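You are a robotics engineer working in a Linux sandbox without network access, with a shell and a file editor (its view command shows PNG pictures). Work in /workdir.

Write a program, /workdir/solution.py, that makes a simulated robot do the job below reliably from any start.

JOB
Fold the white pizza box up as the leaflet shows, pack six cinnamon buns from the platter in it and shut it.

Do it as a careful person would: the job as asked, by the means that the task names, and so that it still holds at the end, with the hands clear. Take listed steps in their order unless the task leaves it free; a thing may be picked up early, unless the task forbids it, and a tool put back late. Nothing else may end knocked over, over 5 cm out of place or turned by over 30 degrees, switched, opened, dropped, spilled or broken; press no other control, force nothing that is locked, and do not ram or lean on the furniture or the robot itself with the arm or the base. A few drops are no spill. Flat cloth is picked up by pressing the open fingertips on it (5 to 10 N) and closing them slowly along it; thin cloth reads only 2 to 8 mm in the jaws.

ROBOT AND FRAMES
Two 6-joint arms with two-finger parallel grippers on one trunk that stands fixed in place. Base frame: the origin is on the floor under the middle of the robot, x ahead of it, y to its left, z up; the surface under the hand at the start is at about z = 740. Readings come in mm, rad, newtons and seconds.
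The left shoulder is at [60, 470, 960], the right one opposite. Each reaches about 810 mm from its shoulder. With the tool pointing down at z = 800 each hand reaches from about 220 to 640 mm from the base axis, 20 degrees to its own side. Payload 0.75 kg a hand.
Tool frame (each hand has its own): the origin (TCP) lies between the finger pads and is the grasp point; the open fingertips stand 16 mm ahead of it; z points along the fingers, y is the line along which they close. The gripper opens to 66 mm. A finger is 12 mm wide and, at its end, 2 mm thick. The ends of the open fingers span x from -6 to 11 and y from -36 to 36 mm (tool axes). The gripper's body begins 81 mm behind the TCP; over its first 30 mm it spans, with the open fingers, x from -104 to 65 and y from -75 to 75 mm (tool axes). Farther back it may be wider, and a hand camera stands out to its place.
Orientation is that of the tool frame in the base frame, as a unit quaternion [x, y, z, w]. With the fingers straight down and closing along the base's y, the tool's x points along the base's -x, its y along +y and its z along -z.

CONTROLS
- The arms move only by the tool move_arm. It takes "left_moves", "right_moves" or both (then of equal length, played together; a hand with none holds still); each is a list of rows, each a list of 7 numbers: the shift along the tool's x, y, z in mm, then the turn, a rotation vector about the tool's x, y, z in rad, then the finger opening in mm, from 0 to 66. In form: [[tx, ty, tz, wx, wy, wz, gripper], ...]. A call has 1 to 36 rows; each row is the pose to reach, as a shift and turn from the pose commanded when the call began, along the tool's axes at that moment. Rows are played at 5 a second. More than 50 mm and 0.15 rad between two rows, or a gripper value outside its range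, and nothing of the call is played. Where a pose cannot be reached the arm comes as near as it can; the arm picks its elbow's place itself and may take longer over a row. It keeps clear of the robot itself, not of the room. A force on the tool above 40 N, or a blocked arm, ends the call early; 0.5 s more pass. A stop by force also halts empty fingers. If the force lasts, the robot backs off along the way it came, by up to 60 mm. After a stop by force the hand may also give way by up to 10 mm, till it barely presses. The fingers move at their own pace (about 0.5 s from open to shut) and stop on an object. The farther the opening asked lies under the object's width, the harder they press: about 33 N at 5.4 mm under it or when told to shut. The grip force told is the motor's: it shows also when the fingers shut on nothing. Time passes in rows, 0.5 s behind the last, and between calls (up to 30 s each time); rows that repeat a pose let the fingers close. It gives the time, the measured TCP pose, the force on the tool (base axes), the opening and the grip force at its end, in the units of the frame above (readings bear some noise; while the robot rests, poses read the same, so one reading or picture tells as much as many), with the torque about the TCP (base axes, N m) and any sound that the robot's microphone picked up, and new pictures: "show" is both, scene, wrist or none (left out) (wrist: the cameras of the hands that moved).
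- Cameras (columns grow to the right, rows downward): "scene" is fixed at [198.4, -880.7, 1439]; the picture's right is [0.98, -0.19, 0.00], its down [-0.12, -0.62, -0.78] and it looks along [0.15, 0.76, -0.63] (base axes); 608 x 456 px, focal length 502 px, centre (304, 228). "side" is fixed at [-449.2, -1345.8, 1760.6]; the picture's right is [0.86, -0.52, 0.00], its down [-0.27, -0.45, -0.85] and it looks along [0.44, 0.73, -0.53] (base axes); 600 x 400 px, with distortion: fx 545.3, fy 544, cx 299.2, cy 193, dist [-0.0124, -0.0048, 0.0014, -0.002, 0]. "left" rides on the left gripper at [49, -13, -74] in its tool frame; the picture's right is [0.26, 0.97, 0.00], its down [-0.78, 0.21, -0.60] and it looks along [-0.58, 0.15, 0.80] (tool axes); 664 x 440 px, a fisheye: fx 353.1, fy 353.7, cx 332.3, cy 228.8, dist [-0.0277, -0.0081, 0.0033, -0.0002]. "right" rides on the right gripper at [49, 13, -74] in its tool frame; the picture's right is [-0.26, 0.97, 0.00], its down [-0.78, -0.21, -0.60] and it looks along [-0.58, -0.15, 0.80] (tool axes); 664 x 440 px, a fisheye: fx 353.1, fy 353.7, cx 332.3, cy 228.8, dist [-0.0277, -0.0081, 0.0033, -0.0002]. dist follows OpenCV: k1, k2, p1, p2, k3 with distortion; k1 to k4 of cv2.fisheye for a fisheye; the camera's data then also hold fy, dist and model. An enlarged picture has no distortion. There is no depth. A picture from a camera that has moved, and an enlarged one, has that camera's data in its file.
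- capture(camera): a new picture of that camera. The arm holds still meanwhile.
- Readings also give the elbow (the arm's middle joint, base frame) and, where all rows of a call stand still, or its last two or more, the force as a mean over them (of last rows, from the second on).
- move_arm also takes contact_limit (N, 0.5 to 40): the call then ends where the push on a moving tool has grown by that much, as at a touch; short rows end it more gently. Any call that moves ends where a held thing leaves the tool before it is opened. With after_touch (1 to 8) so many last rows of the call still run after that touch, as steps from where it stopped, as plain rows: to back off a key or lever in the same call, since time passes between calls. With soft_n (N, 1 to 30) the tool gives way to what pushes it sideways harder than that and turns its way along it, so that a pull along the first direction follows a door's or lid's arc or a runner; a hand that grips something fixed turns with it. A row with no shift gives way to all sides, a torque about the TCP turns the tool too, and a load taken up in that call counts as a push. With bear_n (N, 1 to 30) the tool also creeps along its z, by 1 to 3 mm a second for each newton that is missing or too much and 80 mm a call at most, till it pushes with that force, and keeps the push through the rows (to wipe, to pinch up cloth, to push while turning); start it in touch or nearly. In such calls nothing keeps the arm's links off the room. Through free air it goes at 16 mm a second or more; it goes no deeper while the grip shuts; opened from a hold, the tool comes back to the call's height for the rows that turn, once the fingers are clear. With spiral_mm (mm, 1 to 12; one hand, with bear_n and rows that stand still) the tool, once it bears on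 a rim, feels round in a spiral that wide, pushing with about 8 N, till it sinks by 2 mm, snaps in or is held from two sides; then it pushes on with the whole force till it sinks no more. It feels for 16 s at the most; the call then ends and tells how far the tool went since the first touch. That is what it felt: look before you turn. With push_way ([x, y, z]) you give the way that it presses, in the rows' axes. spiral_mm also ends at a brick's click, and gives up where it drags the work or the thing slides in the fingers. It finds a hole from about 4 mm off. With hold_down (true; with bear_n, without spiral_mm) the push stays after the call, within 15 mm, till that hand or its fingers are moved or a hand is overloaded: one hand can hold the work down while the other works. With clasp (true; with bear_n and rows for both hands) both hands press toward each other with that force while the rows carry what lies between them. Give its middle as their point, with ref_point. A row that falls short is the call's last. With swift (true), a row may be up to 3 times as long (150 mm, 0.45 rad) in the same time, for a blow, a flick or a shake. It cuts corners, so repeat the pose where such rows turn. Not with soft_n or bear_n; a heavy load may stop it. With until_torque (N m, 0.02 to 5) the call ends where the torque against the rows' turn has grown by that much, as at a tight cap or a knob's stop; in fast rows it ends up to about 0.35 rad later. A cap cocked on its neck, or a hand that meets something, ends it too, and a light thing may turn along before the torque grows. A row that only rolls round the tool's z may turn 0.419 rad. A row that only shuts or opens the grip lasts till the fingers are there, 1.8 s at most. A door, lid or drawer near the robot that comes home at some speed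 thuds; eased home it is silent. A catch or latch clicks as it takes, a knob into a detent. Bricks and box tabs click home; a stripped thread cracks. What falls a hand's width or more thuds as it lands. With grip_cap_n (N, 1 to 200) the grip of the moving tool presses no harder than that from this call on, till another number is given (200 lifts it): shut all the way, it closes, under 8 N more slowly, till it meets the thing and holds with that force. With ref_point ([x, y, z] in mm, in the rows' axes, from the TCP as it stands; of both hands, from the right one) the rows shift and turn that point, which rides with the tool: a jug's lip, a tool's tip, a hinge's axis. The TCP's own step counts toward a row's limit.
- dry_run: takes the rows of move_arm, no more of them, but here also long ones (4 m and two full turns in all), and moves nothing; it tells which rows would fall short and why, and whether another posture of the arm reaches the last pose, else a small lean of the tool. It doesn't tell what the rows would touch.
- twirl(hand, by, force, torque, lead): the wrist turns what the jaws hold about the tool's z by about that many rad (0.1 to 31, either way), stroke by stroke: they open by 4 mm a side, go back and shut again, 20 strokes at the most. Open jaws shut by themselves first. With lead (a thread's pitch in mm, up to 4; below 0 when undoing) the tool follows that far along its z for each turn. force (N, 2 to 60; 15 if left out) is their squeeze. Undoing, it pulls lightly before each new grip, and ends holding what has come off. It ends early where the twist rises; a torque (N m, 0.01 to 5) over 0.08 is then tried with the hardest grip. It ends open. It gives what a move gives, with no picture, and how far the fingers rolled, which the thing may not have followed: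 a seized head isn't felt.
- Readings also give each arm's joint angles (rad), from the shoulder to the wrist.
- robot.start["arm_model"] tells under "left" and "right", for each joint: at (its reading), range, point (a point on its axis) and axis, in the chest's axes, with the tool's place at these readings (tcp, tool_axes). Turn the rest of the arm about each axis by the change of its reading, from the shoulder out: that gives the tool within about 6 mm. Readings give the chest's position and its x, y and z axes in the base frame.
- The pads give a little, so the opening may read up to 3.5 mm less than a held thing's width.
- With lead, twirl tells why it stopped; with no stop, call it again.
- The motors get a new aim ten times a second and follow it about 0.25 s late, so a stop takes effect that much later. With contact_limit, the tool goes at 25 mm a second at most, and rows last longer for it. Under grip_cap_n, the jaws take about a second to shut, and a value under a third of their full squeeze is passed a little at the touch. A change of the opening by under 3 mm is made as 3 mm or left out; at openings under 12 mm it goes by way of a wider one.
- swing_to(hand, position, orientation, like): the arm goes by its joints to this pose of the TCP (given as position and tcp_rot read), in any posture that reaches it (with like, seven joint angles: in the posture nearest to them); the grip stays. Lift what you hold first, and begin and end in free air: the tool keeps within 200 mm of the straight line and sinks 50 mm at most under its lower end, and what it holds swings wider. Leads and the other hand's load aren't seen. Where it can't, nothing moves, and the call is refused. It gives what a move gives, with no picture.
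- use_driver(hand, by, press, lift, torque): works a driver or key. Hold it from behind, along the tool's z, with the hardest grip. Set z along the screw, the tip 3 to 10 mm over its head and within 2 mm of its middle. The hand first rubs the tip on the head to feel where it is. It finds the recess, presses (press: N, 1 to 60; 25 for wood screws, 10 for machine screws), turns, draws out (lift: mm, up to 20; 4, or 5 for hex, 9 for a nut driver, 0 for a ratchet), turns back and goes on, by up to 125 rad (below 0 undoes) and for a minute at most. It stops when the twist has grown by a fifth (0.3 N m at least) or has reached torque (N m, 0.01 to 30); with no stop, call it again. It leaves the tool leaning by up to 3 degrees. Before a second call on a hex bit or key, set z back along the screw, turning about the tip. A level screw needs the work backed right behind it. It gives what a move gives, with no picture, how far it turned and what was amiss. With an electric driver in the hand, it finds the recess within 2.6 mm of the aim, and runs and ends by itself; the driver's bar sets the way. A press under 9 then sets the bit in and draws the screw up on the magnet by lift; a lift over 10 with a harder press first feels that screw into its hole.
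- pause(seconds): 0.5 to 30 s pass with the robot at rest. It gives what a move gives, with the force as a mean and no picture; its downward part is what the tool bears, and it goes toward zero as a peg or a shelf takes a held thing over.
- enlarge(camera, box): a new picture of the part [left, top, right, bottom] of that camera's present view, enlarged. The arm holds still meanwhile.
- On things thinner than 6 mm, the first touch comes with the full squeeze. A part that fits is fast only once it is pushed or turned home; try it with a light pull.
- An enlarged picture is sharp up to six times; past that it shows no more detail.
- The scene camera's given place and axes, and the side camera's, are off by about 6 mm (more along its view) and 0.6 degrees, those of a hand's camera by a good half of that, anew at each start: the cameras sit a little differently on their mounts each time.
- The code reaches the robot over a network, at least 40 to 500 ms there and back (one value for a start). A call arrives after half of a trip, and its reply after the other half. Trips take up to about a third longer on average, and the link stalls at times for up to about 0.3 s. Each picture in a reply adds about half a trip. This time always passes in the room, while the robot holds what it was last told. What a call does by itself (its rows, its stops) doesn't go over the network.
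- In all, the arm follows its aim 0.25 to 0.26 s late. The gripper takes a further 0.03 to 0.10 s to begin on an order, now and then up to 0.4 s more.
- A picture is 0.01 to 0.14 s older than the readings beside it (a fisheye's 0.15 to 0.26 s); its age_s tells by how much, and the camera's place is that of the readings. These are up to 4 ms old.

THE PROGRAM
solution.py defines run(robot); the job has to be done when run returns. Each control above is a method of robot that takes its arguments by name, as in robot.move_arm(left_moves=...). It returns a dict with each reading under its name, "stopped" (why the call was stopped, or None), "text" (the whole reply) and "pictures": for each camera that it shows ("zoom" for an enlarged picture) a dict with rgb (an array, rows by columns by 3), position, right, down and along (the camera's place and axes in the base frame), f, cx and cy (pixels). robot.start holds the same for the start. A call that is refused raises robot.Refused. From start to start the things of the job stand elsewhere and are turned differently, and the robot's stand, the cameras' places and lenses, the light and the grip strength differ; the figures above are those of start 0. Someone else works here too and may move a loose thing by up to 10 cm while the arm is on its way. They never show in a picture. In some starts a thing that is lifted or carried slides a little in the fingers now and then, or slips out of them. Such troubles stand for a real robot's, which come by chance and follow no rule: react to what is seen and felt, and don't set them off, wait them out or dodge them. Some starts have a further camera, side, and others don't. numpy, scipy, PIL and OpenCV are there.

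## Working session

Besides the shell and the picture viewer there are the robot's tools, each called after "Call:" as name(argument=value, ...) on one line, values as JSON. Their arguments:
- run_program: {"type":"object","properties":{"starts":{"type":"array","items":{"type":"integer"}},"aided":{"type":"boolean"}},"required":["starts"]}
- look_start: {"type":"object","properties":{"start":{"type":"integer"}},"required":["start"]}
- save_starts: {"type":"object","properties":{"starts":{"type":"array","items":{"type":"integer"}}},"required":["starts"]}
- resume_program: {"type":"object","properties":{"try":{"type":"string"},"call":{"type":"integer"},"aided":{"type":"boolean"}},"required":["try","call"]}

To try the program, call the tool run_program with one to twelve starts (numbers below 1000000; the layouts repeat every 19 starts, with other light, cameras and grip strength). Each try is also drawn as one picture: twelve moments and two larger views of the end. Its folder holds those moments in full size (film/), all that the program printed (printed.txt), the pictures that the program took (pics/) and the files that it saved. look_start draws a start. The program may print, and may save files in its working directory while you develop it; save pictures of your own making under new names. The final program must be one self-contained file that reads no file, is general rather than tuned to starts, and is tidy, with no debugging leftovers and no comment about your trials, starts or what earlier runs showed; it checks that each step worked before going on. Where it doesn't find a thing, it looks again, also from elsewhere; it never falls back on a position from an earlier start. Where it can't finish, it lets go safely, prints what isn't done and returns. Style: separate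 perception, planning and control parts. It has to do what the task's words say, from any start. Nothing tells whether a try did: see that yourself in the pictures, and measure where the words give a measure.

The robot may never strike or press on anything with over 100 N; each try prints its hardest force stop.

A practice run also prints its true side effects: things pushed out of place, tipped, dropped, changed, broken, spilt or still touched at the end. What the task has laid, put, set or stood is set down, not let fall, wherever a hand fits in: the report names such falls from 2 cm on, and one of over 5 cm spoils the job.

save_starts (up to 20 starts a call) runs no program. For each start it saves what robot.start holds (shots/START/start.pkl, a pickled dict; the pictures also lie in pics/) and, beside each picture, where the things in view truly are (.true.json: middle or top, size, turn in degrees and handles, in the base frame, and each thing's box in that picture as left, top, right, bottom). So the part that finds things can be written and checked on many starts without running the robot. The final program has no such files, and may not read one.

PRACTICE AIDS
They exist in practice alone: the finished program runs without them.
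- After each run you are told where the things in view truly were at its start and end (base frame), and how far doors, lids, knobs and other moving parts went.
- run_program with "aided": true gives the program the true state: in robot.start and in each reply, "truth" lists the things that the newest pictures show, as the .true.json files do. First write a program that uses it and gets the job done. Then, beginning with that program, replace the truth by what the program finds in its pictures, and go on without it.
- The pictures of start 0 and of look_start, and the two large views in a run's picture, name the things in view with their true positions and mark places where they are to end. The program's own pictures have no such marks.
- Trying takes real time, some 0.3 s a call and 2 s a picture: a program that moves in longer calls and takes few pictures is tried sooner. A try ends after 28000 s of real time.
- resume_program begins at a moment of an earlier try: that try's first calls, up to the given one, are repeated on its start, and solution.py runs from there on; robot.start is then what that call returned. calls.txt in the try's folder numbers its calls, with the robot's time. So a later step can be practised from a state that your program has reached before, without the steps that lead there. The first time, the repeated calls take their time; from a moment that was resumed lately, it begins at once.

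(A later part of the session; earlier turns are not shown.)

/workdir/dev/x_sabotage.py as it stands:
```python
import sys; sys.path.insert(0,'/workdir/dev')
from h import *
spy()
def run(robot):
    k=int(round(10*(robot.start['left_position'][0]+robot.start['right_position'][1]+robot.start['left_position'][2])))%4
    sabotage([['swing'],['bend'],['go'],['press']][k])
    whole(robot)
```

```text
start 203: the program ran to its end; ended at 2224 s after 1380 calls; force stops 5, the hardest at 51 N; side effects: none; picture: runs/108_start203/film.png
truly, at the start (base frame, mm): white pizza box middle [374.0, -221.0, 741.0], turned -180.0 degrees; cinnamon bun middle [458.0, 181.0, 762.0], turned -6.0 degrees; white pizza box inside top [374.0, -223.0, 743.0], turned -180.0 degrees; cinnamon bun middle [288.0, 195.0, 762.0], turned 86.0 degrees; cinnamon bun middle [366.0, 104.0, 762.0], turned -73.0 degrees; cinnamon bun middle [451.0, 98.0, 762.0], turned 61.0 degrees; cinnamon bun middle [281.0, 111.0, 762.0], turned 153.0 degrees; cinnamon bun middle [373.0, 188.0, 762.0], turned -140.0 degrees; white pizza box front wall middle [374.0, -108.0, 741.0], turned to -0.0 degrees (shut 90.0, open 0.0); white pizza box wall top middle [374.0, -78.0, 741.0], turned to -0.0 degrees (shut 90.0, open 0.0); platter middle [370.0, 146.0, 745.0], turned -94.0 degrees; white pizza box inner wall middle [374.0, -49.0, 741.0], turned to -0.0 degrees (shut 90.0, open 0.0); white pizza box right front ear middle [246.0, -109.0, 741.0], turned to -0.0 degrees (shut 90.0, open 0.0); white pizza box right side middle [246.0, -221.0, 741.0], turned to 0.0 degrees (shut 90.0, open 0.0); white pizza box left front ear middle [502.0, -109.0, 741.0], turned to -0.0 degrees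 (shut 90.0, open 0.0); white pizza box left side middle [503.0, -221.0, 741.0], turned to 0.0 degrees (shut 90.0, open 0.0)
truly, at the end (base frame, mm): white pizza box middle [312.0, -75.0, 741.0], turned 179.0 degrees; cinnamon bun middle [372.0, -117.0, 755.0], turned 134.0 degrees; white pizza box inside top [312.0, -76.0, 743.0], turned 179.0 degrees; cinnamon bun middle [248.0, -116.0, 755.0], turned 120.0 degrees; cinnamon bun middle [312.0, -113.0, 755.0], turned -114.0 degrees; cinnamon bun middle [370.0, -52.0, 755.0], turned -43.0 degrees; cinnamon bun middle [250.0, -48.0, 755.0], turned -75.0 degrees; cinnamon bun middle [311.0, -52.0, 755.0], turned 58.0 degrees; white pizza box lid flap middle [311.0, -143.0, 954.0], turned to 43.4 degrees (shut 90.0, open 0.0); white pizza box lid middle [310.0, -178.0, 862.0], turned to 52.1 degrees (shut 90.0, open 0.0); white pizza box wall top middle [313.0, 9.0, 795.0], turned to 79.0 degrees (shut 90.0, open 0.0); white pizza box left lid wing middle [407.0, -159.0, 861.0], turned to 91.4 degrees (shut 90.0, open 0.0); white pizza box right lid wing middle [214.0, -156.0, 861.0], turned to 91.3 degrees (shut 90.0, open 0.0); white pizza box inner wall middle [313.0, 5.0, 770.0], turned to 100.1 degrees (shut 90.0, open 0.0); white pizza box front wall middle [313.0, 12.0, 768.0], turned to 89.6 degrees (shut 90.0, open 0.0); white pizza box left front ear middle [386.0, 7.0, 768.0], turned to 89.6 degrees (shut 90.0, open 0.0)
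truly, parts that move: white pizza box front wall turns from 90 (shut) to 0 (open) degrees: -0 at the start, -0.1 to 93.9 on the way, 89.6 at the end; white pizza box wall top turns from 90 (shut) to 0 (open) degrees: -0 at the start, -0.6 to 80.3 on the way, 79 at the end; white pizza box inner wall turns from 90 (shut) to 0 (open) degrees: -0 at the start, -0 to 152.8 on the way, 100.1 at the end; white pizza box right front ear turns from 90 (shut) to 0 (open) degrees: -0 at the start, -10.6 to 104.5 on the way, 89.6 at the end; white pizza box right side turns from 90 (shut) to 0 (open) degrees: 0 at the start, 0 to 139.5 on the way, 89 at the end; white pizza box left front ear turns from 90 (shut) to 0 (open) degrees: -0 at the start, -12.8 to 106 on the way, 89.6 at the end; white pizza box left side turns from 90 (shut) to 0 (open) degrees: 0 at the start, 0 to 139.9 on the way, 89.1 at the end; white pizza box back wall turns from 90 (shut) to 0 (open) degrees: -0 at the start, -0.5 to 90.8 on the way, 90.6 at the end

start 204: the program ran to its end; ended at 2019 s after 1201 calls; force stops 2, the hardest at 50 N; side effects: none; picture: runs/108_start204/film.png
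truly, at the start (base frame, mm): white pizza box middle [373.0, -169.0, 741.0], turned 176.0 degrees; cinnamon bun middle [266.0, 77.0, 762.0], turned 173.0 degrees; white pizza box inside top [372.0, -170.0, 743.0], turned 176.0 degrees; cinnamon bun middle [429.0, 124.0, 762.0], turned 81.0 degrees; cinnamon bun middle [347.0, 100.0, 762.0], turned -53.0 degrees; cinnamon bun middle [324.0, 181.0, 762.0], turned -120.0 degrees; cinnamon bun middle [405.0, 205.0, 762.0], turned 14.0 degrees; cinnamon bun middle [242.0, 157.0, 762.0], turned 106.0 degrees; white pizza box front wall middle [380.0, -56.0, 741.0], turned to -0.0 degrees (shut 90.0, open 0.0); white pizza box wall top middle [382.0, -26.0, 741.0], turned to -0.0 degrees (shut 90.0, open 0.0); white pizza box inner wall middle [384.0, 3.0, 741.0], turned to -0.0 degrees (shut 90.0, open 0.0); white pizza box right front ear middle [252.0, -48.0, 741.0], turned to -0.0 degrees (shut 90.0, open 0.0); white pizza box right side middle [245.0, -160.0, 741.0], turned to 0.0 degrees (shut 90.0, open 0.0); white pizza box left front ear middle [508.0, -65.0, 741.0], turned to -0.0 degrees (shut 90.0, open 0.0); white pizza box left side middle [500.0, -177.0, 741.0], turned to 0.0 degrees (shut 90.0, open 0.0); platter middle [335.0, 141.0, 745.0], turned -74.0 degrees
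truly, at the end (base frame, mm): white pizza box middle [316.0, -82.0, 741.0], turned -179.0 degrees; cinnamon bun middle [266.0, 77.0, 762.0], turned 173.0 degrees; white pizza box inside top [316.0, -83.0, 743.0], turned -179.0 degrees; cinnamon bun middle [429.0, 124.0, 762.0], turned 81.0 degrees; cinnamon bun middle [347.0, 100.0, 762.0], turned -53.0 degrees; cinnamon bun middle [324.0, 181.0, 762.0], turned -120.0 degrees; cinnamon bun middle [405.0, 205.0, 762.0], turned 14.0 degrees; cinnamon bun middle [242.0, 157.0, 762.0], turned 106.0 degrees; platter middle [335.0, 141.0, 745.0], turned -74.0 degrees; white pizza box right front ear middle [241.0, 0.0, 768.0], turned to 89.6 degrees (shut 90.0, open 0.0); white pizza box wall top middle [314.0, 2.0, 795.0], turned to 83.7 degrees (shut 90.0, open 0.0); white pizza box front wall middle [314.0, 5.0, 768.0], turned to 89.5 degrees (shut 90.0, open 0.0); white pizza box inner wall middle [314.0, -2.0, 769.0], turned to 95.5 degrees (shut 90.0, open 0.0); white pizza box left front ear middle [387.0, 3.0, 769.0], turned to 89.6 degrees (shut 90.0, open 0.0); white pizza box lid flap middle [322.0, -364.0, 867.0], turned to 44.4 degrees (shut 90.0, open 0.0); white pizza box right side middle [214.0, -84.0, 768.0], turned to 89.3 degrees (shut 90.0, open 0.0)
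truly, parts that move: white pizza box front wall turns from 90 (shut) to 0 (open) degrees: -0 at the start, -0.1 to 93.7 on the way, 89.5 at the end; white pizza box wall top turns from 90 (shut) to 0 (open) degrees: -0 at the start, -0.7 to 85.1 on the way, 83.7 at the end; white pizza box inner wall turns from 90 (shut) to 0 (open) degrees: -0 at the start, -0 to 152.4 on the way, 95.5 at the end; white pizza box right front ear turns from 90 (shut) to 0 (open) degrees: -0 at the start, -8.5 to 103.6 on the way, 89.6 at the end; white pizza box right side turns from 90 (shut) to 0 (open) degrees: 0 at the start, 0 to 137.5 on the way, 89.3 at the end; white pizza box left front ear turns from 90 (shut) to 0 (open) degrees: -0 at the start, -7.6 to 103.3 on the way, 89.6 at the end; white pizza box left side turns from 90 (shut) to 0 (open) degrees: 0 at the start, 0 to 138.5 on the way, 89 at the end; white pizza box back wall turns from 90 (shut) to 0 (open) degrees: -0 at the start, -0.2 to 29.6 on the way, 29.6 at the end

start 205: the program ran to its end; ended at 1989 s after 1230 calls; force stops 3, the hardest at 40 N; side effects: none; picture: runs/108_start205/film.png
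truly, at the start (base frame, mm): white pizza box middle [472.0, -254.0, 741.0], turned 180.0 degrees; cinnamon bun middle [544.0, 149.0, 762.0], turned 7.0 degrees; white pizza box inside top [472.0, -255.0, 743.0], turned 180.0 degrees; cinnamon bun middle [460.0, 136.0, 762.0], turned -127.0 degrees; cinnamon bun middle [376.0, 123.0, 762.0], turned 99.0 degrees; cinnamon bun middle [473.0, 53.0, 762.0], turned -60.0 degrees; cinnamon bun middle [389.0, 40.0, 762.0], turned 166.0 degrees; cinnamon bun middle [557.0, 66.0, 762.0], turned 74.0 degrees; white pizza box right front ear middle [345.0, -141.0, 741.0], turned to -0.0 degrees (shut 90.0, open 0.0); white pizza box right side middle [344.0, -253.0, 741.0], turned to 0.0 degrees (shut 90.0, open 0.0); white pizza box front wall middle [473.0, -140.0, 741.0], turned to -0.0 degrees (shut 90.0, open 0.0); white pizza box wall top middle [473.0, -111.0, 741.0], turned to -0.0 degrees (shut 90.0, open 0.0); white pizza box inner wall middle [473.0, -81.0, 741.0], turned to -0.0 degrees (shut 90.0, open 0.0); platter middle [466.0, 94.0, 745.0], turned -81.0 degrees; white pizza box right back ear middle [344.0, -366.0, 741.0], turned to 0.0 degrees (shut 90.0, open 0.0); white pizza box back wall middle [472.0, -367.0, 741.0], turned to -0.0 degrees (shut 90.0, open 0.0)
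truly, at the end (base frame, mm): white pizza box middle [325.0, -80.0, 741.0], turned -180.0 degrees; cinnamon bun middle [385.0, -122.0, 755.0], turned 132.0 degrees; white pizza box inside top [325.0, -82.0, 743.0], turned -180.0 degrees; cinnamon bun middle [265.0, -120.0, 755.0], turned 156.0 degrees; cinnamon bun middle [322.0, -118.0, 755.0], turned 173.0 degrees; cinnamon bun middle [385.0, -58.0, 755.0], turned -20.0 degrees; cinnamon bun middle [263.0, -55.0, 755.0], turned -133.0 degrees; cinnamon bun middle [323.0, -54.0, 755.0], turned 68.0 degrees; white pizza box lid flap middle [325.0, -154.0, 961.0], turned to 5.1 degrees (shut 90.0, open 0.0); white pizza box lid middle [326.0, -181.0, 861.0], turned to 54.0 degrees (shut 90.0, open 0.0); white pizza box wall top middle [325.0, 3.0, 795.0], turned to 81.9 degrees (shut 90.0, open 0.0); white pizza box left lid wing middle [423.0, -160.0, 860.0], turned to 87.9 degrees (shut 90.0, open 0.0); white pizza box right lid wing middle [229.0, -160.0, 860.0], turned to 90.5 degrees (shut 90.0, open 0.0); white pizza box inner wall middle [325.0, -1.0, 769.0], turned to 97.2 degrees (shut 90.0, open 0.0); white pizza box front wall middle [325.0, 6.0, 768.0], turned to 89.5 degrees (shut 90.0, open 0.0); white pizza box right front ear middle [253.0, 3.0, 768.0], turned to 89.6 degrees (shut 90.0, open 0.0)
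truly, parts that move: white pizza box right front ear turns from 90 (shut) to 0 (open) degrees: -0 at the start, -15.4 to 99.4 on the way, 89.6 at the end; white pizza box right side turns from 90 (shut) to 0 (open) degrees: 0 at the start, 0 to 141.9 on the way, 89 at the end; white pizza box front wall turns from 90 (shut) to 0 (open) degrees: -0 at the start, -0.1 to 92.4 on the way, 89.5 at the end; white pizza box wall top turns from 90 (shut) to 0 (open) degrees: -0 at the start, -0.3 to 83.6 on the way, 81.9 at the end; white pizza box inner wall turns from 90 (shut) to 0 (open) degrees: -0 at the start, -0 to 152.9 on the way, 97.2 at the end; white pizza box right back ear turns from 90 (shut) to 0 (open) degrees: 0 at the start, -15.3 to 90 on the way, 89.6 at the end; white pizza box back wall turns from 90 (shut) to 0 (open) degrees: -0 at the start, -0.5 to 90.9 on the way, 90.2 at the end; white pizza box left side turns from 90 (shut) to 0 (open) degrees: 0 at the start, 0 to 139.5 on the way, 89 at the end

start 206: the program ran to its end; ended at 1896 s after 1189 calls; force stops 4, the hardest at 51 N; side effects: none; picture: runs/108_start206/film.png
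truly, at the start (base frame, mm): white pizza box middle [428.0, -155.0, 741.0], turned -165.0 degrees; cinnamon bun middle [543.0, 98.0, 762.0], turned 61.0 degrees; white pizza box inside top [428.0, -157.0, 743.0], turned -165.0 degrees; cinnamon bun middle [549.0, 182.0, 762.0], turned -6.0 degrees; cinnamon bun middle [379.0, 193.0, 762.0], turned 86.0 degrees; cinnamon bun middle [464.0, 188.0, 762.0], turned -140.0 degrees; cinnamon bun middle [403.0, -67.0, 755.0], turned 157.0 degrees; cinnamon bun middle [459.0, 104.0, 762.0], turned -73.0 degrees; white pizza box right side middle [304.0, -189.0, 741.0], turned to 0.0 degrees (shut 90.0, open 0.0); white pizza box right front ear middle [275.0, -80.0, 741.0], turned to 0.0 degrees (shut 90.0, open 0.0); white pizza box front wall middle [399.0, -46.0, 741.0], turned to 0.0 degrees (shut 90.0, open 0.0); white pizza box wall top middle [391.0, -17.0, 741.0], turned to 0.0 degrees (shut 90.0, open 0.0); white pizza box right back ear middle [333.0, -297.0, 741.0], turned to 0.0 degrees (shut 90.0, open 0.0); white pizza box inner wall middle [383.0, 11.0, 741.0], turned to -0.0 degrees (shut 90.0, open 0.0); white pizza box back wall middle [457.0, -265.0, 741.0], turned to -0.0 degrees (shut 90.0, open 0.0); white pizza box left side middle [552.0, -122.0, 741.0], turned to 0.0 degrees (shut 90.0, open 0.0)
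truly, at the end (base frame, mm): white pizza box middle [321.0, -34.0, 741.0], turned 178.0 degrees; cinnamon bun middle [261.0, -77.0, 755.0], turned 93.0 degrees; white pizza box inside top [321.0, -35.0, 743.0], turned 178.0 degrees; cinnamon bun middle [380.0, -83.0, 755.0], turned 108.0 degrees; cinnamon bun middle [316.0, -76.0, 755.0], turned -137.0 degrees; cinnamon bun middle [377.0, -12.0, 755.0], turned -79.0 degrees; cinnamon bun middle [264.0, -13.0, 755.0], turned -95.0 degrees; cinnamon bun middle [320.0, -12.0, 755.0], turned 52.0 degrees; white pizza box lid flap middle [318.0, -114.0, 962.0], turned to -1.7 degrees (shut 90.0, open 0.0); white pizza box lid middle [317.0, -136.0, 861.0], turned to 53.7 degrees (shut 90.0, open 0.0); white pizza box wall top middle [325.0, 50.0, 795.0], turned to 80.7 degrees (shut 90.0, open 0.0); white pizza box left lid wing middle [416.0, -119.0, 860.0], turned to 87.4 degrees (shut 90.0, open 0.0); white pizza box right lid wing middle [221.0, -111.0, 860.0], turned to 90.4 degrees (shut 90.0, open 0.0); white pizza box inner wall middle [325.0, 46.0, 770.0], turned to 98.5 degrees (shut 90.0, open 0.0); white pizza box front wall middle [325.0, 53.0, 768.0], turned to 89.5 degrees (shut 90.0, open 0.0); white pizza box right front ear middle [252.0, 53.0, 768.0], turned to 89.6 degrees (shut 90.0, open 0.0)
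truly, parts that move: white pizza box right side turns from 90 (shut) to 0 (open) degrees: 0 at the start, 0 to 140.1 on the way, 89.2 at the end; white pizza box right front ear turns from 90 (shut) to 0 (open) degrees: 0 at the start, -10.1 to 103.3 on the way, 89.6 at the end; white pizza box front wall turns from 90 (shut) to 0 (open) degrees: 0 at the start, -0.1 to 93.5 on the way, 89.5 at the end; white pizza box wall top turns from 90 (shut) to 0 (open) degrees: 0 at the start, -0.5 to 82.5 on the way, 80.7 at the end; white pizza box right back ear turns from 90 (shut) to 0 (open) degrees: 0 at the start, -10.1 to 91.6 on the way, 89.6 at the end; white pizza box inner wall turns from 90 (shut) to 0 (open) degrees: -0 at the start, -0 to 152.3 on the way, 98.5 at the end; white pizza box back wall turns from 90 (shut) to 0 (open) degrees: -0 at the start, -1 to 90.6 on the way, 89.7 at the end; white pizza box left side turns from 90 (shut) to 0 (open) degrees: 0 at the start, 0 to 141 on the way, 89.2 at the end

start 207: the program ran to its end; ended at 2110 s after 1334 calls; force stops 2, the hardest at 51 N; side effects: none; picture: runs/108_start207/film.png
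truly, at the start (base frame, mm): white pizza box middle [399.0, -274.0, 741.0], turned 145.0 degrees; cinnamon bun middle [320.0, 142.0, 762.0], turned 90.0 degrees; white pizza box inside top [398.0, -275.0, 743.0], turned 145.0 degrees; cinnamon bun middle [320.0, 58.0, 762.0], turned 157.0 degrees; cinnamon bun middle [490.0, 142.0, 762.0], turned -2.0 degrees; cinnamon bun middle [405.0, 58.0, 762.0], turned -69.0 degrees; cinnamon bun middle [490.0, 58.0, 762.0], turned 65.0 degrees; cinnamon bun middle [405.0, 142.0, 762.0], turned -136.0 degrees; white pizza box right front ear middle [358.0, -109.0, 741.0], turned to -0.0 degrees (shut 90.0, open 0.0); white pizza box right side middle [294.0, -201.0, 741.0], turned to 0.0 degrees (shut 90.0, open 0.0); platter middle [405.0, 100.0, 745.0], turned -90.0 degrees; white pizza box right back ear middle [230.0, -294.0, 741.0], turned to 0.0 degrees (shut 90.0, open 0.0); white pizza box front wall middle [463.0, -181.0, 741.0], turned to -0.0 degrees (shut 90.0, open 0.0); white pizza box wall top middle [480.0, -156.0, 741.0], turned to -0.0 degrees (shut 90.0, open 0.0); white pizza box inner wall middle [497.0, -132.0, 741.0], turned to -0.0 degrees (shut 90.0, open 0.0); white pizza box back wall middle [335.0, -367.0, 741.0], turned to -0.0 degrees (shut 90.0, open 0.0)
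truly, at the end (base frame, mm): white pizza box middle [331.0, -78.0, 741.0], turned -179.0 degrees; cinnamon bun middle [390.0, -115.0, 755.0], turned 136.0 degrees; white pizza box inside top [331.0, -80.0, 743.0], turned -179.0 degrees; cinnamon bun middle [271.0, -120.0, 755.0], turned 179.0 degrees; cinnamon bun middle [326.0, -120.0, 755.0], turned -158.0 degrees; cinnamon bun middle [383.0, -50.0, 755.0], turned -79.0 degrees; cinnamon bun middle [265.0, -52.0, 755.0], turned -86.0 degrees; cinnamon bun middle [325.0, -57.0, 755.0], turned 64.0 degrees; white pizza box lid flap middle [332.0, -145.0, 954.0], turned to 40.6 degrees (shut 90.0, open 0.0); white pizza box lid middle [333.0, -181.0, 862.0], turned to 52.7 degrees (shut 90.0, open 0.0); white pizza box wall top middle [329.0, 5.0, 795.0], turned to 83.8 degrees (shut 90.0, open 0.0); white pizza box left lid wing middle [429.0, -158.0, 861.0], turned to 90.0 degrees (shut 90.0, open 0.0); white pizza box right lid wing middle [234.0, -162.0, 861.0], turned to 87.2 degrees (shut 90.0, open 0.0); white pizza box inner wall middle [329.0, 1.0, 769.0], turned to 95.4 degrees (shut 90.0, open 0.0); white pizza box front wall middle [329.0, 8.0, 768.0], turned to 89.5 degrees (shut 90.0, open 0.0); white pizza box right front ear middle [257.0, 3.0, 768.0], turned to 89.6 degrees (shut 90.0, open 0.0)
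truly, parts that move: white pizza box right front ear turns from 90 (shut) to 0 (open) degrees: -0 at the start, -24.3 to 98.3 on the way, 89.6 at the end; white pizza box right side turns from 90 (shut) to 0 (open) degrees: 0 at the start, 0 to 143.6 on the way, 89 at the end; white pizza box right back ear turns from 90 (shut) to 0 (open) degrees: 0 at the start, -24.5 to 91 on the way, 90.7 at the end; white pizza box front wall turns from 90 (shut) to 0 (open) degrees: -0 at the start, -0.1 to 92.2 on the way, 89.5 at the end; white pizza box wall top turns from 90 (shut) to 0 (open) degrees: -0 at the start, -0.4 to 86.4 on the way, 83.8 at the end; white pizza box inner wall turns from 90 (shut) to 0 (open) degrees: -0 at the start, -0 to 151.6 on the way, 95.4 at the end; white pizza box back wall turns from 90 (shut) to 0 (open) degrees: -0 at the start, -0.2 to 90.9 on the way, 90.5 at the end; white pizza box left side turns from 90 (shut) to 0 (open) degrees: 0 at the start, 0 to 139.4 on the way, 89 at the end

start 208: the program ran to its end; ended at 1948 s after 1111 calls; force stops 2, the hardest at 50 N; side effects: none; picture: runs/108_start208/film.png
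truly, at the start (base frame, mm): white pizza box middle [512.0, -260.0, 741.0], turned 170.0 degrees; cinnamon bun middle [455.0, 51.0, 762.0], turned -67.0 degrees; white pizza box inside top [512.0, -262.0, 743.0], turned 170.0 degrees; cinnamon bun middle [453.0, 135.0, 762.0], turned -134.0 degrees; cinnamon bun middle [540.0, 53.0, 762.0], turned 67.0 degrees; cinnamon bun middle [368.0, 133.0, 762.0], turned 92.0 degrees; cinnamon bun middle [538.0, 137.0, 762.0], turned 0.0 degrees; cinnamon bun middle [370.0, 49.0, 762.0], turned 159.0 degrees; platter middle [454.0, 93.0, 745.0], turned -88.0 degrees; white pizza box right side middle [386.0, -237.0, 741.0], turned to 0.0 degrees (shut 90.0, open 0.0); white pizza box right front ear middle [407.0, -126.0, 741.0], turned to -0.0 degrees (shut 90.0, open 0.0); white pizza box right back ear middle [366.0, -348.0, 741.0], turned to 0.0 degrees (shut 90.0, open 0.0); white pizza box front wall middle [533.0, -149.0, 741.0], turned to -0.0 degrees (shut 90.0, open 0.0); white pizza box wall top middle [538.0, -119.0, 741.0], turned to -0.0 degrees (shut 90.0, open 0.0); white pizza box inner wall middle [543.0, -91.0, 741.0], turned to -0.0 degrees (shut 90.0, open 0.0); white pizza box back wall middle [492.0, -372.0, 741.0], turned to -0.0 degrees (shut 90.0, open 0.0)
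truly, at the end (base frame, mm): white pizza box middle [318.0, -91.0, 741.0], turned -175.0 degrees; cinnamon bun middle [379.0, -125.0, 755.0], turned 129.0 degrees; white pizza box inside top [318.0, -93.0, 743.0], turned -175.0 degrees; cinnamon bun middle [262.0, -137.0, 755.0], turned 150.0 degrees; cinnamon bun middle [322.0, -128.0, 755.0], turned 172.0 degrees; cinnamon bun middle [371.0, -59.0, 755.0], turned -80.0 degrees; cinnamon bun middle [255.0, -71.0, 755.0], turned -80.0 degrees; cinnamon bun middle [313.0, -66.0, 755.0], turned 67.0 degrees; white pizza box wall top middle [310.0, -8.0, 795.0], turned to 84.7 degrees (shut 90.0, open 0.0); platter middle [454.0, 93.0, 745.0], turned -89.0 degrees; white pizza box left front ear middle [382.0, -1.0, 768.0], turned to 89.6 degrees (shut 90.0, open 0.0); white pizza box front wall middle [310.0, -5.0, 768.0], turned to 89.5 degrees (shut 90.0, open 0.0); white pizza box inner wall middle [311.0, -12.0, 769.0], turned to 94.5 degrees (shut 90.0, open 0.0); white pizza box lid flap middle [311.0, -16.0, 771.0], turned to 87.0 degrees (shut 90.0, open 0.0); white pizza box right front ear middle [238.0, -15.0, 768.0], turned to 89.6 degrees (shut 90.0, open 0.0); white pizza box lid middle [319.0, -98.0, 794.0], turned to 92.7 degrees (shut 90.0, open 0.0)
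truly, parts that move: white pizza box right side turns from 90 (shut) to 0 (open) degrees: 0 at the start, 0 to 139.8 on the way, 89 at the end; white pizza box right front ear turns from 90 (shut) to 0 (open) degrees: -0 at the start, -14.6 to 95.4 on the way, 89.6 at the end; white pizza box right back ear turns from 90 (shut) to 0 (open) degrees: 0 at the start, -14.5 to 90 on the way, 89.4 at the end; white pizza box front wall turns from 90 (shut) to 0 (open) degrees: -0 at the start, -0.1 to 91.5 on the way, 89.5 at the end; white pizza box wall top turns from 90 (shut) to 0 (open) degrees: -0 at the start, -0.6 to 85.7 on the way, 84.7 at the end; white pizza box inner wall turns from 90 (shut) to 0 (open) degrees: -0 at the start, -0 to 152.9 on the way, 94.5 at the end; white pizza box back wall turns from 90 (shut) to 0 (open) degrees: -0 at the start, -0.2 to 90.5 on the way, 87.6 at the end; white pizza box left side turns from 90 (shut) to 0 (open) degrees: 0 at the start, 0 to 137 on the way, 89.3 at the end

start 209: the program ran to its end; ended at 1946 s after 1132 calls; force stops 2, the hardest at 40 N; side effects: none; picture: runs/108_start209/film.png
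truly, at the start (base frame, mm): white pizza box middle [330.0, -150.0, 741.0], turned -173.0 degrees; cinnamon bun middle [463.0, 104.0, 762.0], turned 67.0 degrees; white pizza box inside top [330.0, -152.0, 743.0], turned -173.0 degrees; cinnamon bun middle [293.0, 98.0, 762.0], turned 159.0 degrees; cinnamon bun middle [290.0, 182.0, 762.0], turned 92.0 degrees; cinnamon bun middle [378.0, 101.0, 762.0], turned -67.0 degrees; cinnamon bun middle [375.0, 185.0, 762.0], turned -134.0 degrees; cinnamon bun middle [460.0, 187.0, 762.0], turned 0.0 degrees; platter middle [377.0, 143.0, 745.0], turned -88.0 degrees; white pizza box front wall middle [316.0, -38.0, 741.0], turned to -0.0 degrees (shut 90.0, open 0.0); white pizza box right front ear middle [189.0, -54.0, 741.0], turned to -0.0 degrees (shut 90.0, open 0.0); white pizza box right side middle [203.0, -166.0, 741.0], turned to 0.0 degrees (shut 90.0, open 0.0); white pizza box wall top middle [313.0, -8.0, 741.0], turned to -0.0 degrees (shut 90.0, open 0.0); white pizza box inner wall middle [309.0, 21.0, 741.0], turned to -0.0 degrees (shut 90.0, open 0.0); white pizza box back wall middle [344.0, -263.0, 741.0], turned to -0.0 degrees (shut 90.0, open 0.0); white pizza box right back ear middle [217.0, -278.0, 741.0], turned to 0.0 degrees (shut 90.0, open 0.0)
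truly, at the end (base frame, mm): white pizza box middle [312.0, -86.0, 741.0], turned -176.0 degrees; cinnamon bun middle [375.0, -122.0, 755.0], turned 147.0 degrees; white pizza box inside top [312.0, -87.0, 743.0], turned -176.0 degrees; cinnamon bun middle [257.0, -132.0, 755.0], turned -178.0 degrees; cinnamon bun middle [313.0, -122.0, 755.0], turned -154.0 degrees; cinnamon bun middle [366.0, -54.0, 755.0], turned -31.0 degrees; cinnamon bun middle [254.0, -63.0, 755.0], turned -63.0 degrees; cinnamon bun middle [306.0, -56.0, 755.0], turned 66.0 degrees; platter middle [377.0, 143.0, 745.0], turned -88.0 degrees; white pizza box wall top middle [307.0, -2.0, 795.0], turned to 84.2 degrees (shut 90.0, open 0.0); white pizza box front wall middle [306.0, 1.0, 768.0], turned to 89.5 degrees (shut 90.0, open 0.0); white pizza box inner wall middle [307.0, -6.0, 769.0], turned to 95.0 degrees (shut 90.0, open 0.0); white pizza box lid flap middle [307.0, -11.0, 771.0], turned to 87.0 degrees (shut 90.0, open 0.0); white pizza box lid middle [312.0, -93.0, 794.0], turned to 92.8 degrees (shut 90.0, open 0.0); white pizza box left lid wing middle [408.0, -84.0, 773.0], turned to 91.5 degrees (shut 90.0, open 0.0); white pizza box left side middle [414.0, -79.0, 768.0], turned to 89.3 degrees (shut 90.0, open 0.0)
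truly, parts that move: white pizza box front wall turns from 90 (shut) to 0 (open) degrees: -0 at the start, -0.1 to 90.6 on the way, 89.5 at the end; white pizza box right front ear turns from 90 (shut) to 0 (open) degrees: -0 at the start, -14.7 to 94.7 on the way, 89.6 at the end; white pizza box right side turns from 90 (shut) to 0 (open) degrees: 0 at the start, 0 to 140.5 on the way, 89 at the end; white pizza box wall top turns from 90 (shut) to 0 (open) degrees: -0 at the start, -0.5 to 85.8 on the way, 84.2 at the end; white pizza box inner wall turns from 90 (shut) to 0 (open) degrees: -0 at the start, -0 to 154.1 on the way, 95 at the end; white pizza box back wall turns from 90 (shut) to 0 (open) degrees: -0 at the start, -0.4 to 90.5 on the way, 87.6 at the end; white pizza box right back ear turns from 90 (shut) to 0 (open) degrees: 0 at the start, -14.7 to 90 on the way, 89.6 at the end; white pizza box left side turns from 90 (shut) to 0 (open) degrees: 0 at the start, 0 to 139.8 on the way, 89.3 at the end

start 210: the program ran to its end; ended at 1805 s after 1051 calls; force stops 4, the hardest at 49 N; side effects: none; picture: runs/108_start210/film.png
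truly, at the start (base frame, mm): white pizza box middle [468.0, -180.0, 741.0], turned 175.0 degrees; cinnamon bun middle [445.0, 190.0, 762.0], turned -135.0 degrees; white pizza box inside top [468.0, -182.0, 743.0], turned 175.0 degrees; cinnamon bun middle [530.0, 191.0, 762.0], turned -1.0 degrees; cinnamon bun middle [360.0, 189.0, 762.0], turned 91.0 degrees; cinnamon bun middle [446.0, 106.0, 762.0], turned -68.0 degrees; cinnamon bun middle [361.0, 105.0, 762.0], turned 158.0 degrees; cinnamon bun middle [531.0, 107.0, 762.0], turned 66.0 degrees; platter middle [445.0, 148.0, 745.0], turned -89.0 degrees; white pizza box inner wall middle [482.0, -8.0, 741.0], turned to -0.0 degrees (shut 90.0, open 0.0); white pizza box right front ear middle [350.0, -57.0, 741.0], turned to -0.0 degrees (shut 90.0, open 0.0); white pizza box wall top middle [480.0, -37.0, 741.0], turned to -0.0 degrees (shut 90.0, open 0.0); white pizza box right side middle [340.0, -169.0, 741.0], turned to 0.0 degrees (shut 90.0, open 0.0); white pizza box front wall middle [477.0, -67.0, 741.0], turned to -0.0 degrees (shut 90.0, open 0.0); white pizza box right back ear middle [331.0, -281.0, 741.0], turned to 0.0 degrees (shut 90.0, open 0.0); white pizza box left front ear middle [605.0, -79.0, 741.0], turned to -0.0 degrees (shut 90.0, open 0.0)
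truly, at the end (base frame, mm): white pizza box middle [322.0, -74.0, 741.0], turned -172.0 degrees; cinnamon bun middle [385.0, -108.0, 755.0], turned 141.0 degrees; white pizza box inside top [323.0, -76.0, 743.0], turned -172.0 degrees; cinnamon bun middle [269.0, -124.0, 755.0], turned 126.0 degrees; cinnamon bun middle [328.0, -113.0, 755.0], turned -105.0 degrees; cinnamon bun middle [372.0, -39.0, 755.0], turned -62.0 degrees; cinnamon bun middle [259.0, -58.0, 755.0], turned -82.0 degrees; cinnamon bun middle [317.0, -50.0, 755.0], turned 67.0 degrees; white pizza box wall top middle [310.0, 8.0, 795.0], turned to 83.0 degrees (shut 90.0, open 0.0); platter middle [445.0, 148.0, 745.0], turned -89.0 degrees; white pizza box left front ear middle [382.0, 19.0, 768.0], turned to 89.6 degrees (shut 90.0, open 0.0); white pizza box front wall middle [310.0, 12.0, 768.0], turned to 89.5 degrees (shut 90.0, open 0.0); white pizza box lid flap middle [311.0, 0.0, 773.0], turned to 87.6 degrees (shut 90.0, open 0.0); white pizza box inner wall middle [311.0, 5.0, 769.0], turned to 96.2 degrees (shut 90.0, open 0.0); white pizza box right front ear middle [238.0, -2.0, 768.0], turned to 89.6 degrees (shut 90.0, open 0.0); white pizza box lid middle [323.0, -81.0, 795.0], turned to 92.1 degrees (shut 90.0, open 0.0)
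truly, parts that move: white pizza box inner wall turns from 90 (shut) to 0 (open) degrees: -0 at the start, -0 to 152.6 on the way, 96.2 at the end; white pizza box right front ear turns from 90 (shut) to 0 (open) degrees: -0 at the start, -23.5 to 95.1 on the way, 89.6 at the end; white pizza box wall top turns from 90 (shut) to 0 (open) degrees: -0 at the start, -0.3 to 84.2 on the way, 83 at the end; white pizza box right side turns from 90 (shut) to 0 (open) degrees: 0 at the start, 0 to 144.9 on the way, 89 at the end; white pizza box front wall turns from 90 (shut) to 0 (open) degrees: -0 at the start, -0.1 to 91.5 on the way, 89.5 at the end; white pizza box right back ear turns from 90 (shut) to 0 (open) degrees: 0 at the start, -23.7 to 90 on the way, 89.4 at the end; white pizza box left front ear turns from 90 (shut) to 0 (open) degrees: -0 at the start, -14.1 to 97 on the way, 89.6 at the end; white pizza box back wall turns from 90 (shut) to 0 (open) degrees: -0 at the start, -0.2 to 90.5 on the way, 87.6 at the end

start 211: the program ran to its end; ended at 2063 s after 1199 calls; force stops 3, the hardest at 51 N; side effects: none; picture: runs/108_start211/film.png
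truly, at the start (base frame, mm): white pizza box middle [433.0, -126.0, 741.0], turned 178.0 degrees; cinnamon bun middle [472.0, 235.0, 762.0], turned -147.0 degrees; white pizza box inside top [433.0, -128.0, 743.0], turned 178.0 degrees; cinnamon bun middle [456.0, 152.0, 762.0], turned -80.0 degrees; cinnamon bun middle [372.0, 168.0, 762.0], turned 146.0 degrees; cinnamon bun middle [539.0, 137.0, 762.0], turned 54.0 degrees; cinnamon bun middle [555.0, 219.0, 762.0], turned -13.0 degrees; cinnamon bun middle [388.0, 251.0, 762.0], turned 79.0 degrees; white pizza box right side middle [305.0, -122.0, 741.0], turned to 0.0 degrees (shut 90.0, open 0.0); white pizza box right front ear middle [308.0, -10.0, 741.0], turned to -0.0 degrees (shut 90.0, open 0.0); white pizza box front wall middle [436.0, -13.0, 741.0], turned to -0.0 degrees (shut 90.0, open 0.0); white pizza box wall top middle [437.0, 17.0, 741.0], turned to -0.0 degrees (shut 90.0, open 0.0); white pizza box right back ear middle [301.0, -235.0, 741.0], turned to 0.0 degrees (shut 90.0, open 0.0); white pizza box inner wall middle [438.0, 46.0, 741.0], turned to -0.0 degrees (shut 90.0, open 0.0); white pizza box back wall middle [429.0, -240.0, 741.0], turned to -0.0 degrees (shut 90.0, open 0.0); platter middle [464.0, 194.0, 745.0], turned -101.0 degrees
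truly, at the end (base frame, mm): white pizza box middle [318.0, -54.0, 741.0], turned -162.0 degrees; cinnamon bun middle [384.0, -79.0, 755.0], turned 49.0 degrees; white pizza box inside top [319.0, -56.0, 743.0], turned -162.0 degrees; cinnamon bun middle [272.0, -111.0, 755.0], turned 119.0 degrees; cinnamon bun middle [321.0, -92.0, 755.0], turned -113.0 degrees; cinnamon bun middle [362.0, -12.0, 755.0], turned -69.0 degrees; cinnamon bun middle [255.0, -50.0, 755.0], turned -87.0 degrees; cinnamon bun middle [311.0, -30.0, 755.0], turned 60.0 degrees; white pizza box lid flap middle [342.0, -127.0, 962.0], turned to 2.1 degrees (shut 90.0, open 0.0); white pizza box lid middle [349.0, -151.0, 861.0], turned to 54.0 degrees (shut 90.0, open 0.0); white pizza box left lid wing middle [436.0, -102.0, 860.0], turned to 89.0 degrees (shut 90.0, open 0.0); white pizza box wall top middle [293.0, 26.0, 795.0], turned to 85.0 degrees (shut 90.0, open 0.0); white pizza box right lid wing middle [250.0, -161.0, 860.0], turned to 89.2 degrees (shut 90.0, open 0.0); white pizza box inner wall middle [294.0, 22.0, 769.0], turned to 94.2 degrees (shut 90.0, open 0.0); white pizza box front wall middle [292.0, 29.0, 768.0], turned to 89.5 degrees (shut 90.0, open 0.0); white pizza box left front ear middle [362.0, 48.0, 768.0], turned to 89.6 degrees (shut 90.0, open 0.0)
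truly, parts that move: white pizza box right side turns from 90 (shut) to 0 (open) degrees: 0 at the start, 0 to 139.4 on the way, 89.2 at the end; white pizza box right front ear turns from 90 (shut) to 0 (open) degrees: -0 at the start, -15.3 to 105 on the way, 89.6 at the end; white pizza box front wall turns from 90 (shut) to 0 (open) degrees: -0 at the start, -0.7 to 93.8 on the way, 89.5 at the end; white pizza box wall top turns from 90 (shut) to 0 (open) degrees: -0 at the start, -2.3 to 86.9 on the way, 85 at the end; white pizza box right back ear turns from 90 (shut) to 0 (open) degrees: 0 at the start, -15.3 to 90 on the way, 89.6 at the end; white pizza box inner wall turns from 90 (shut) to 0 (open) degrees: -0 at the start, -0 to 152.1 on the way, 94.2 at the end; white pizza box back wall turns from 90 (shut) to 0 (open) degrees: -0 at the start, -0.3 to 90.5 on the way, 49.4 at the end; white pizza box left side turns from 90 (shut) to 0 (open) degrees: 0 at the start, 0 to 140.2 on the way, 89.2 at the end
```

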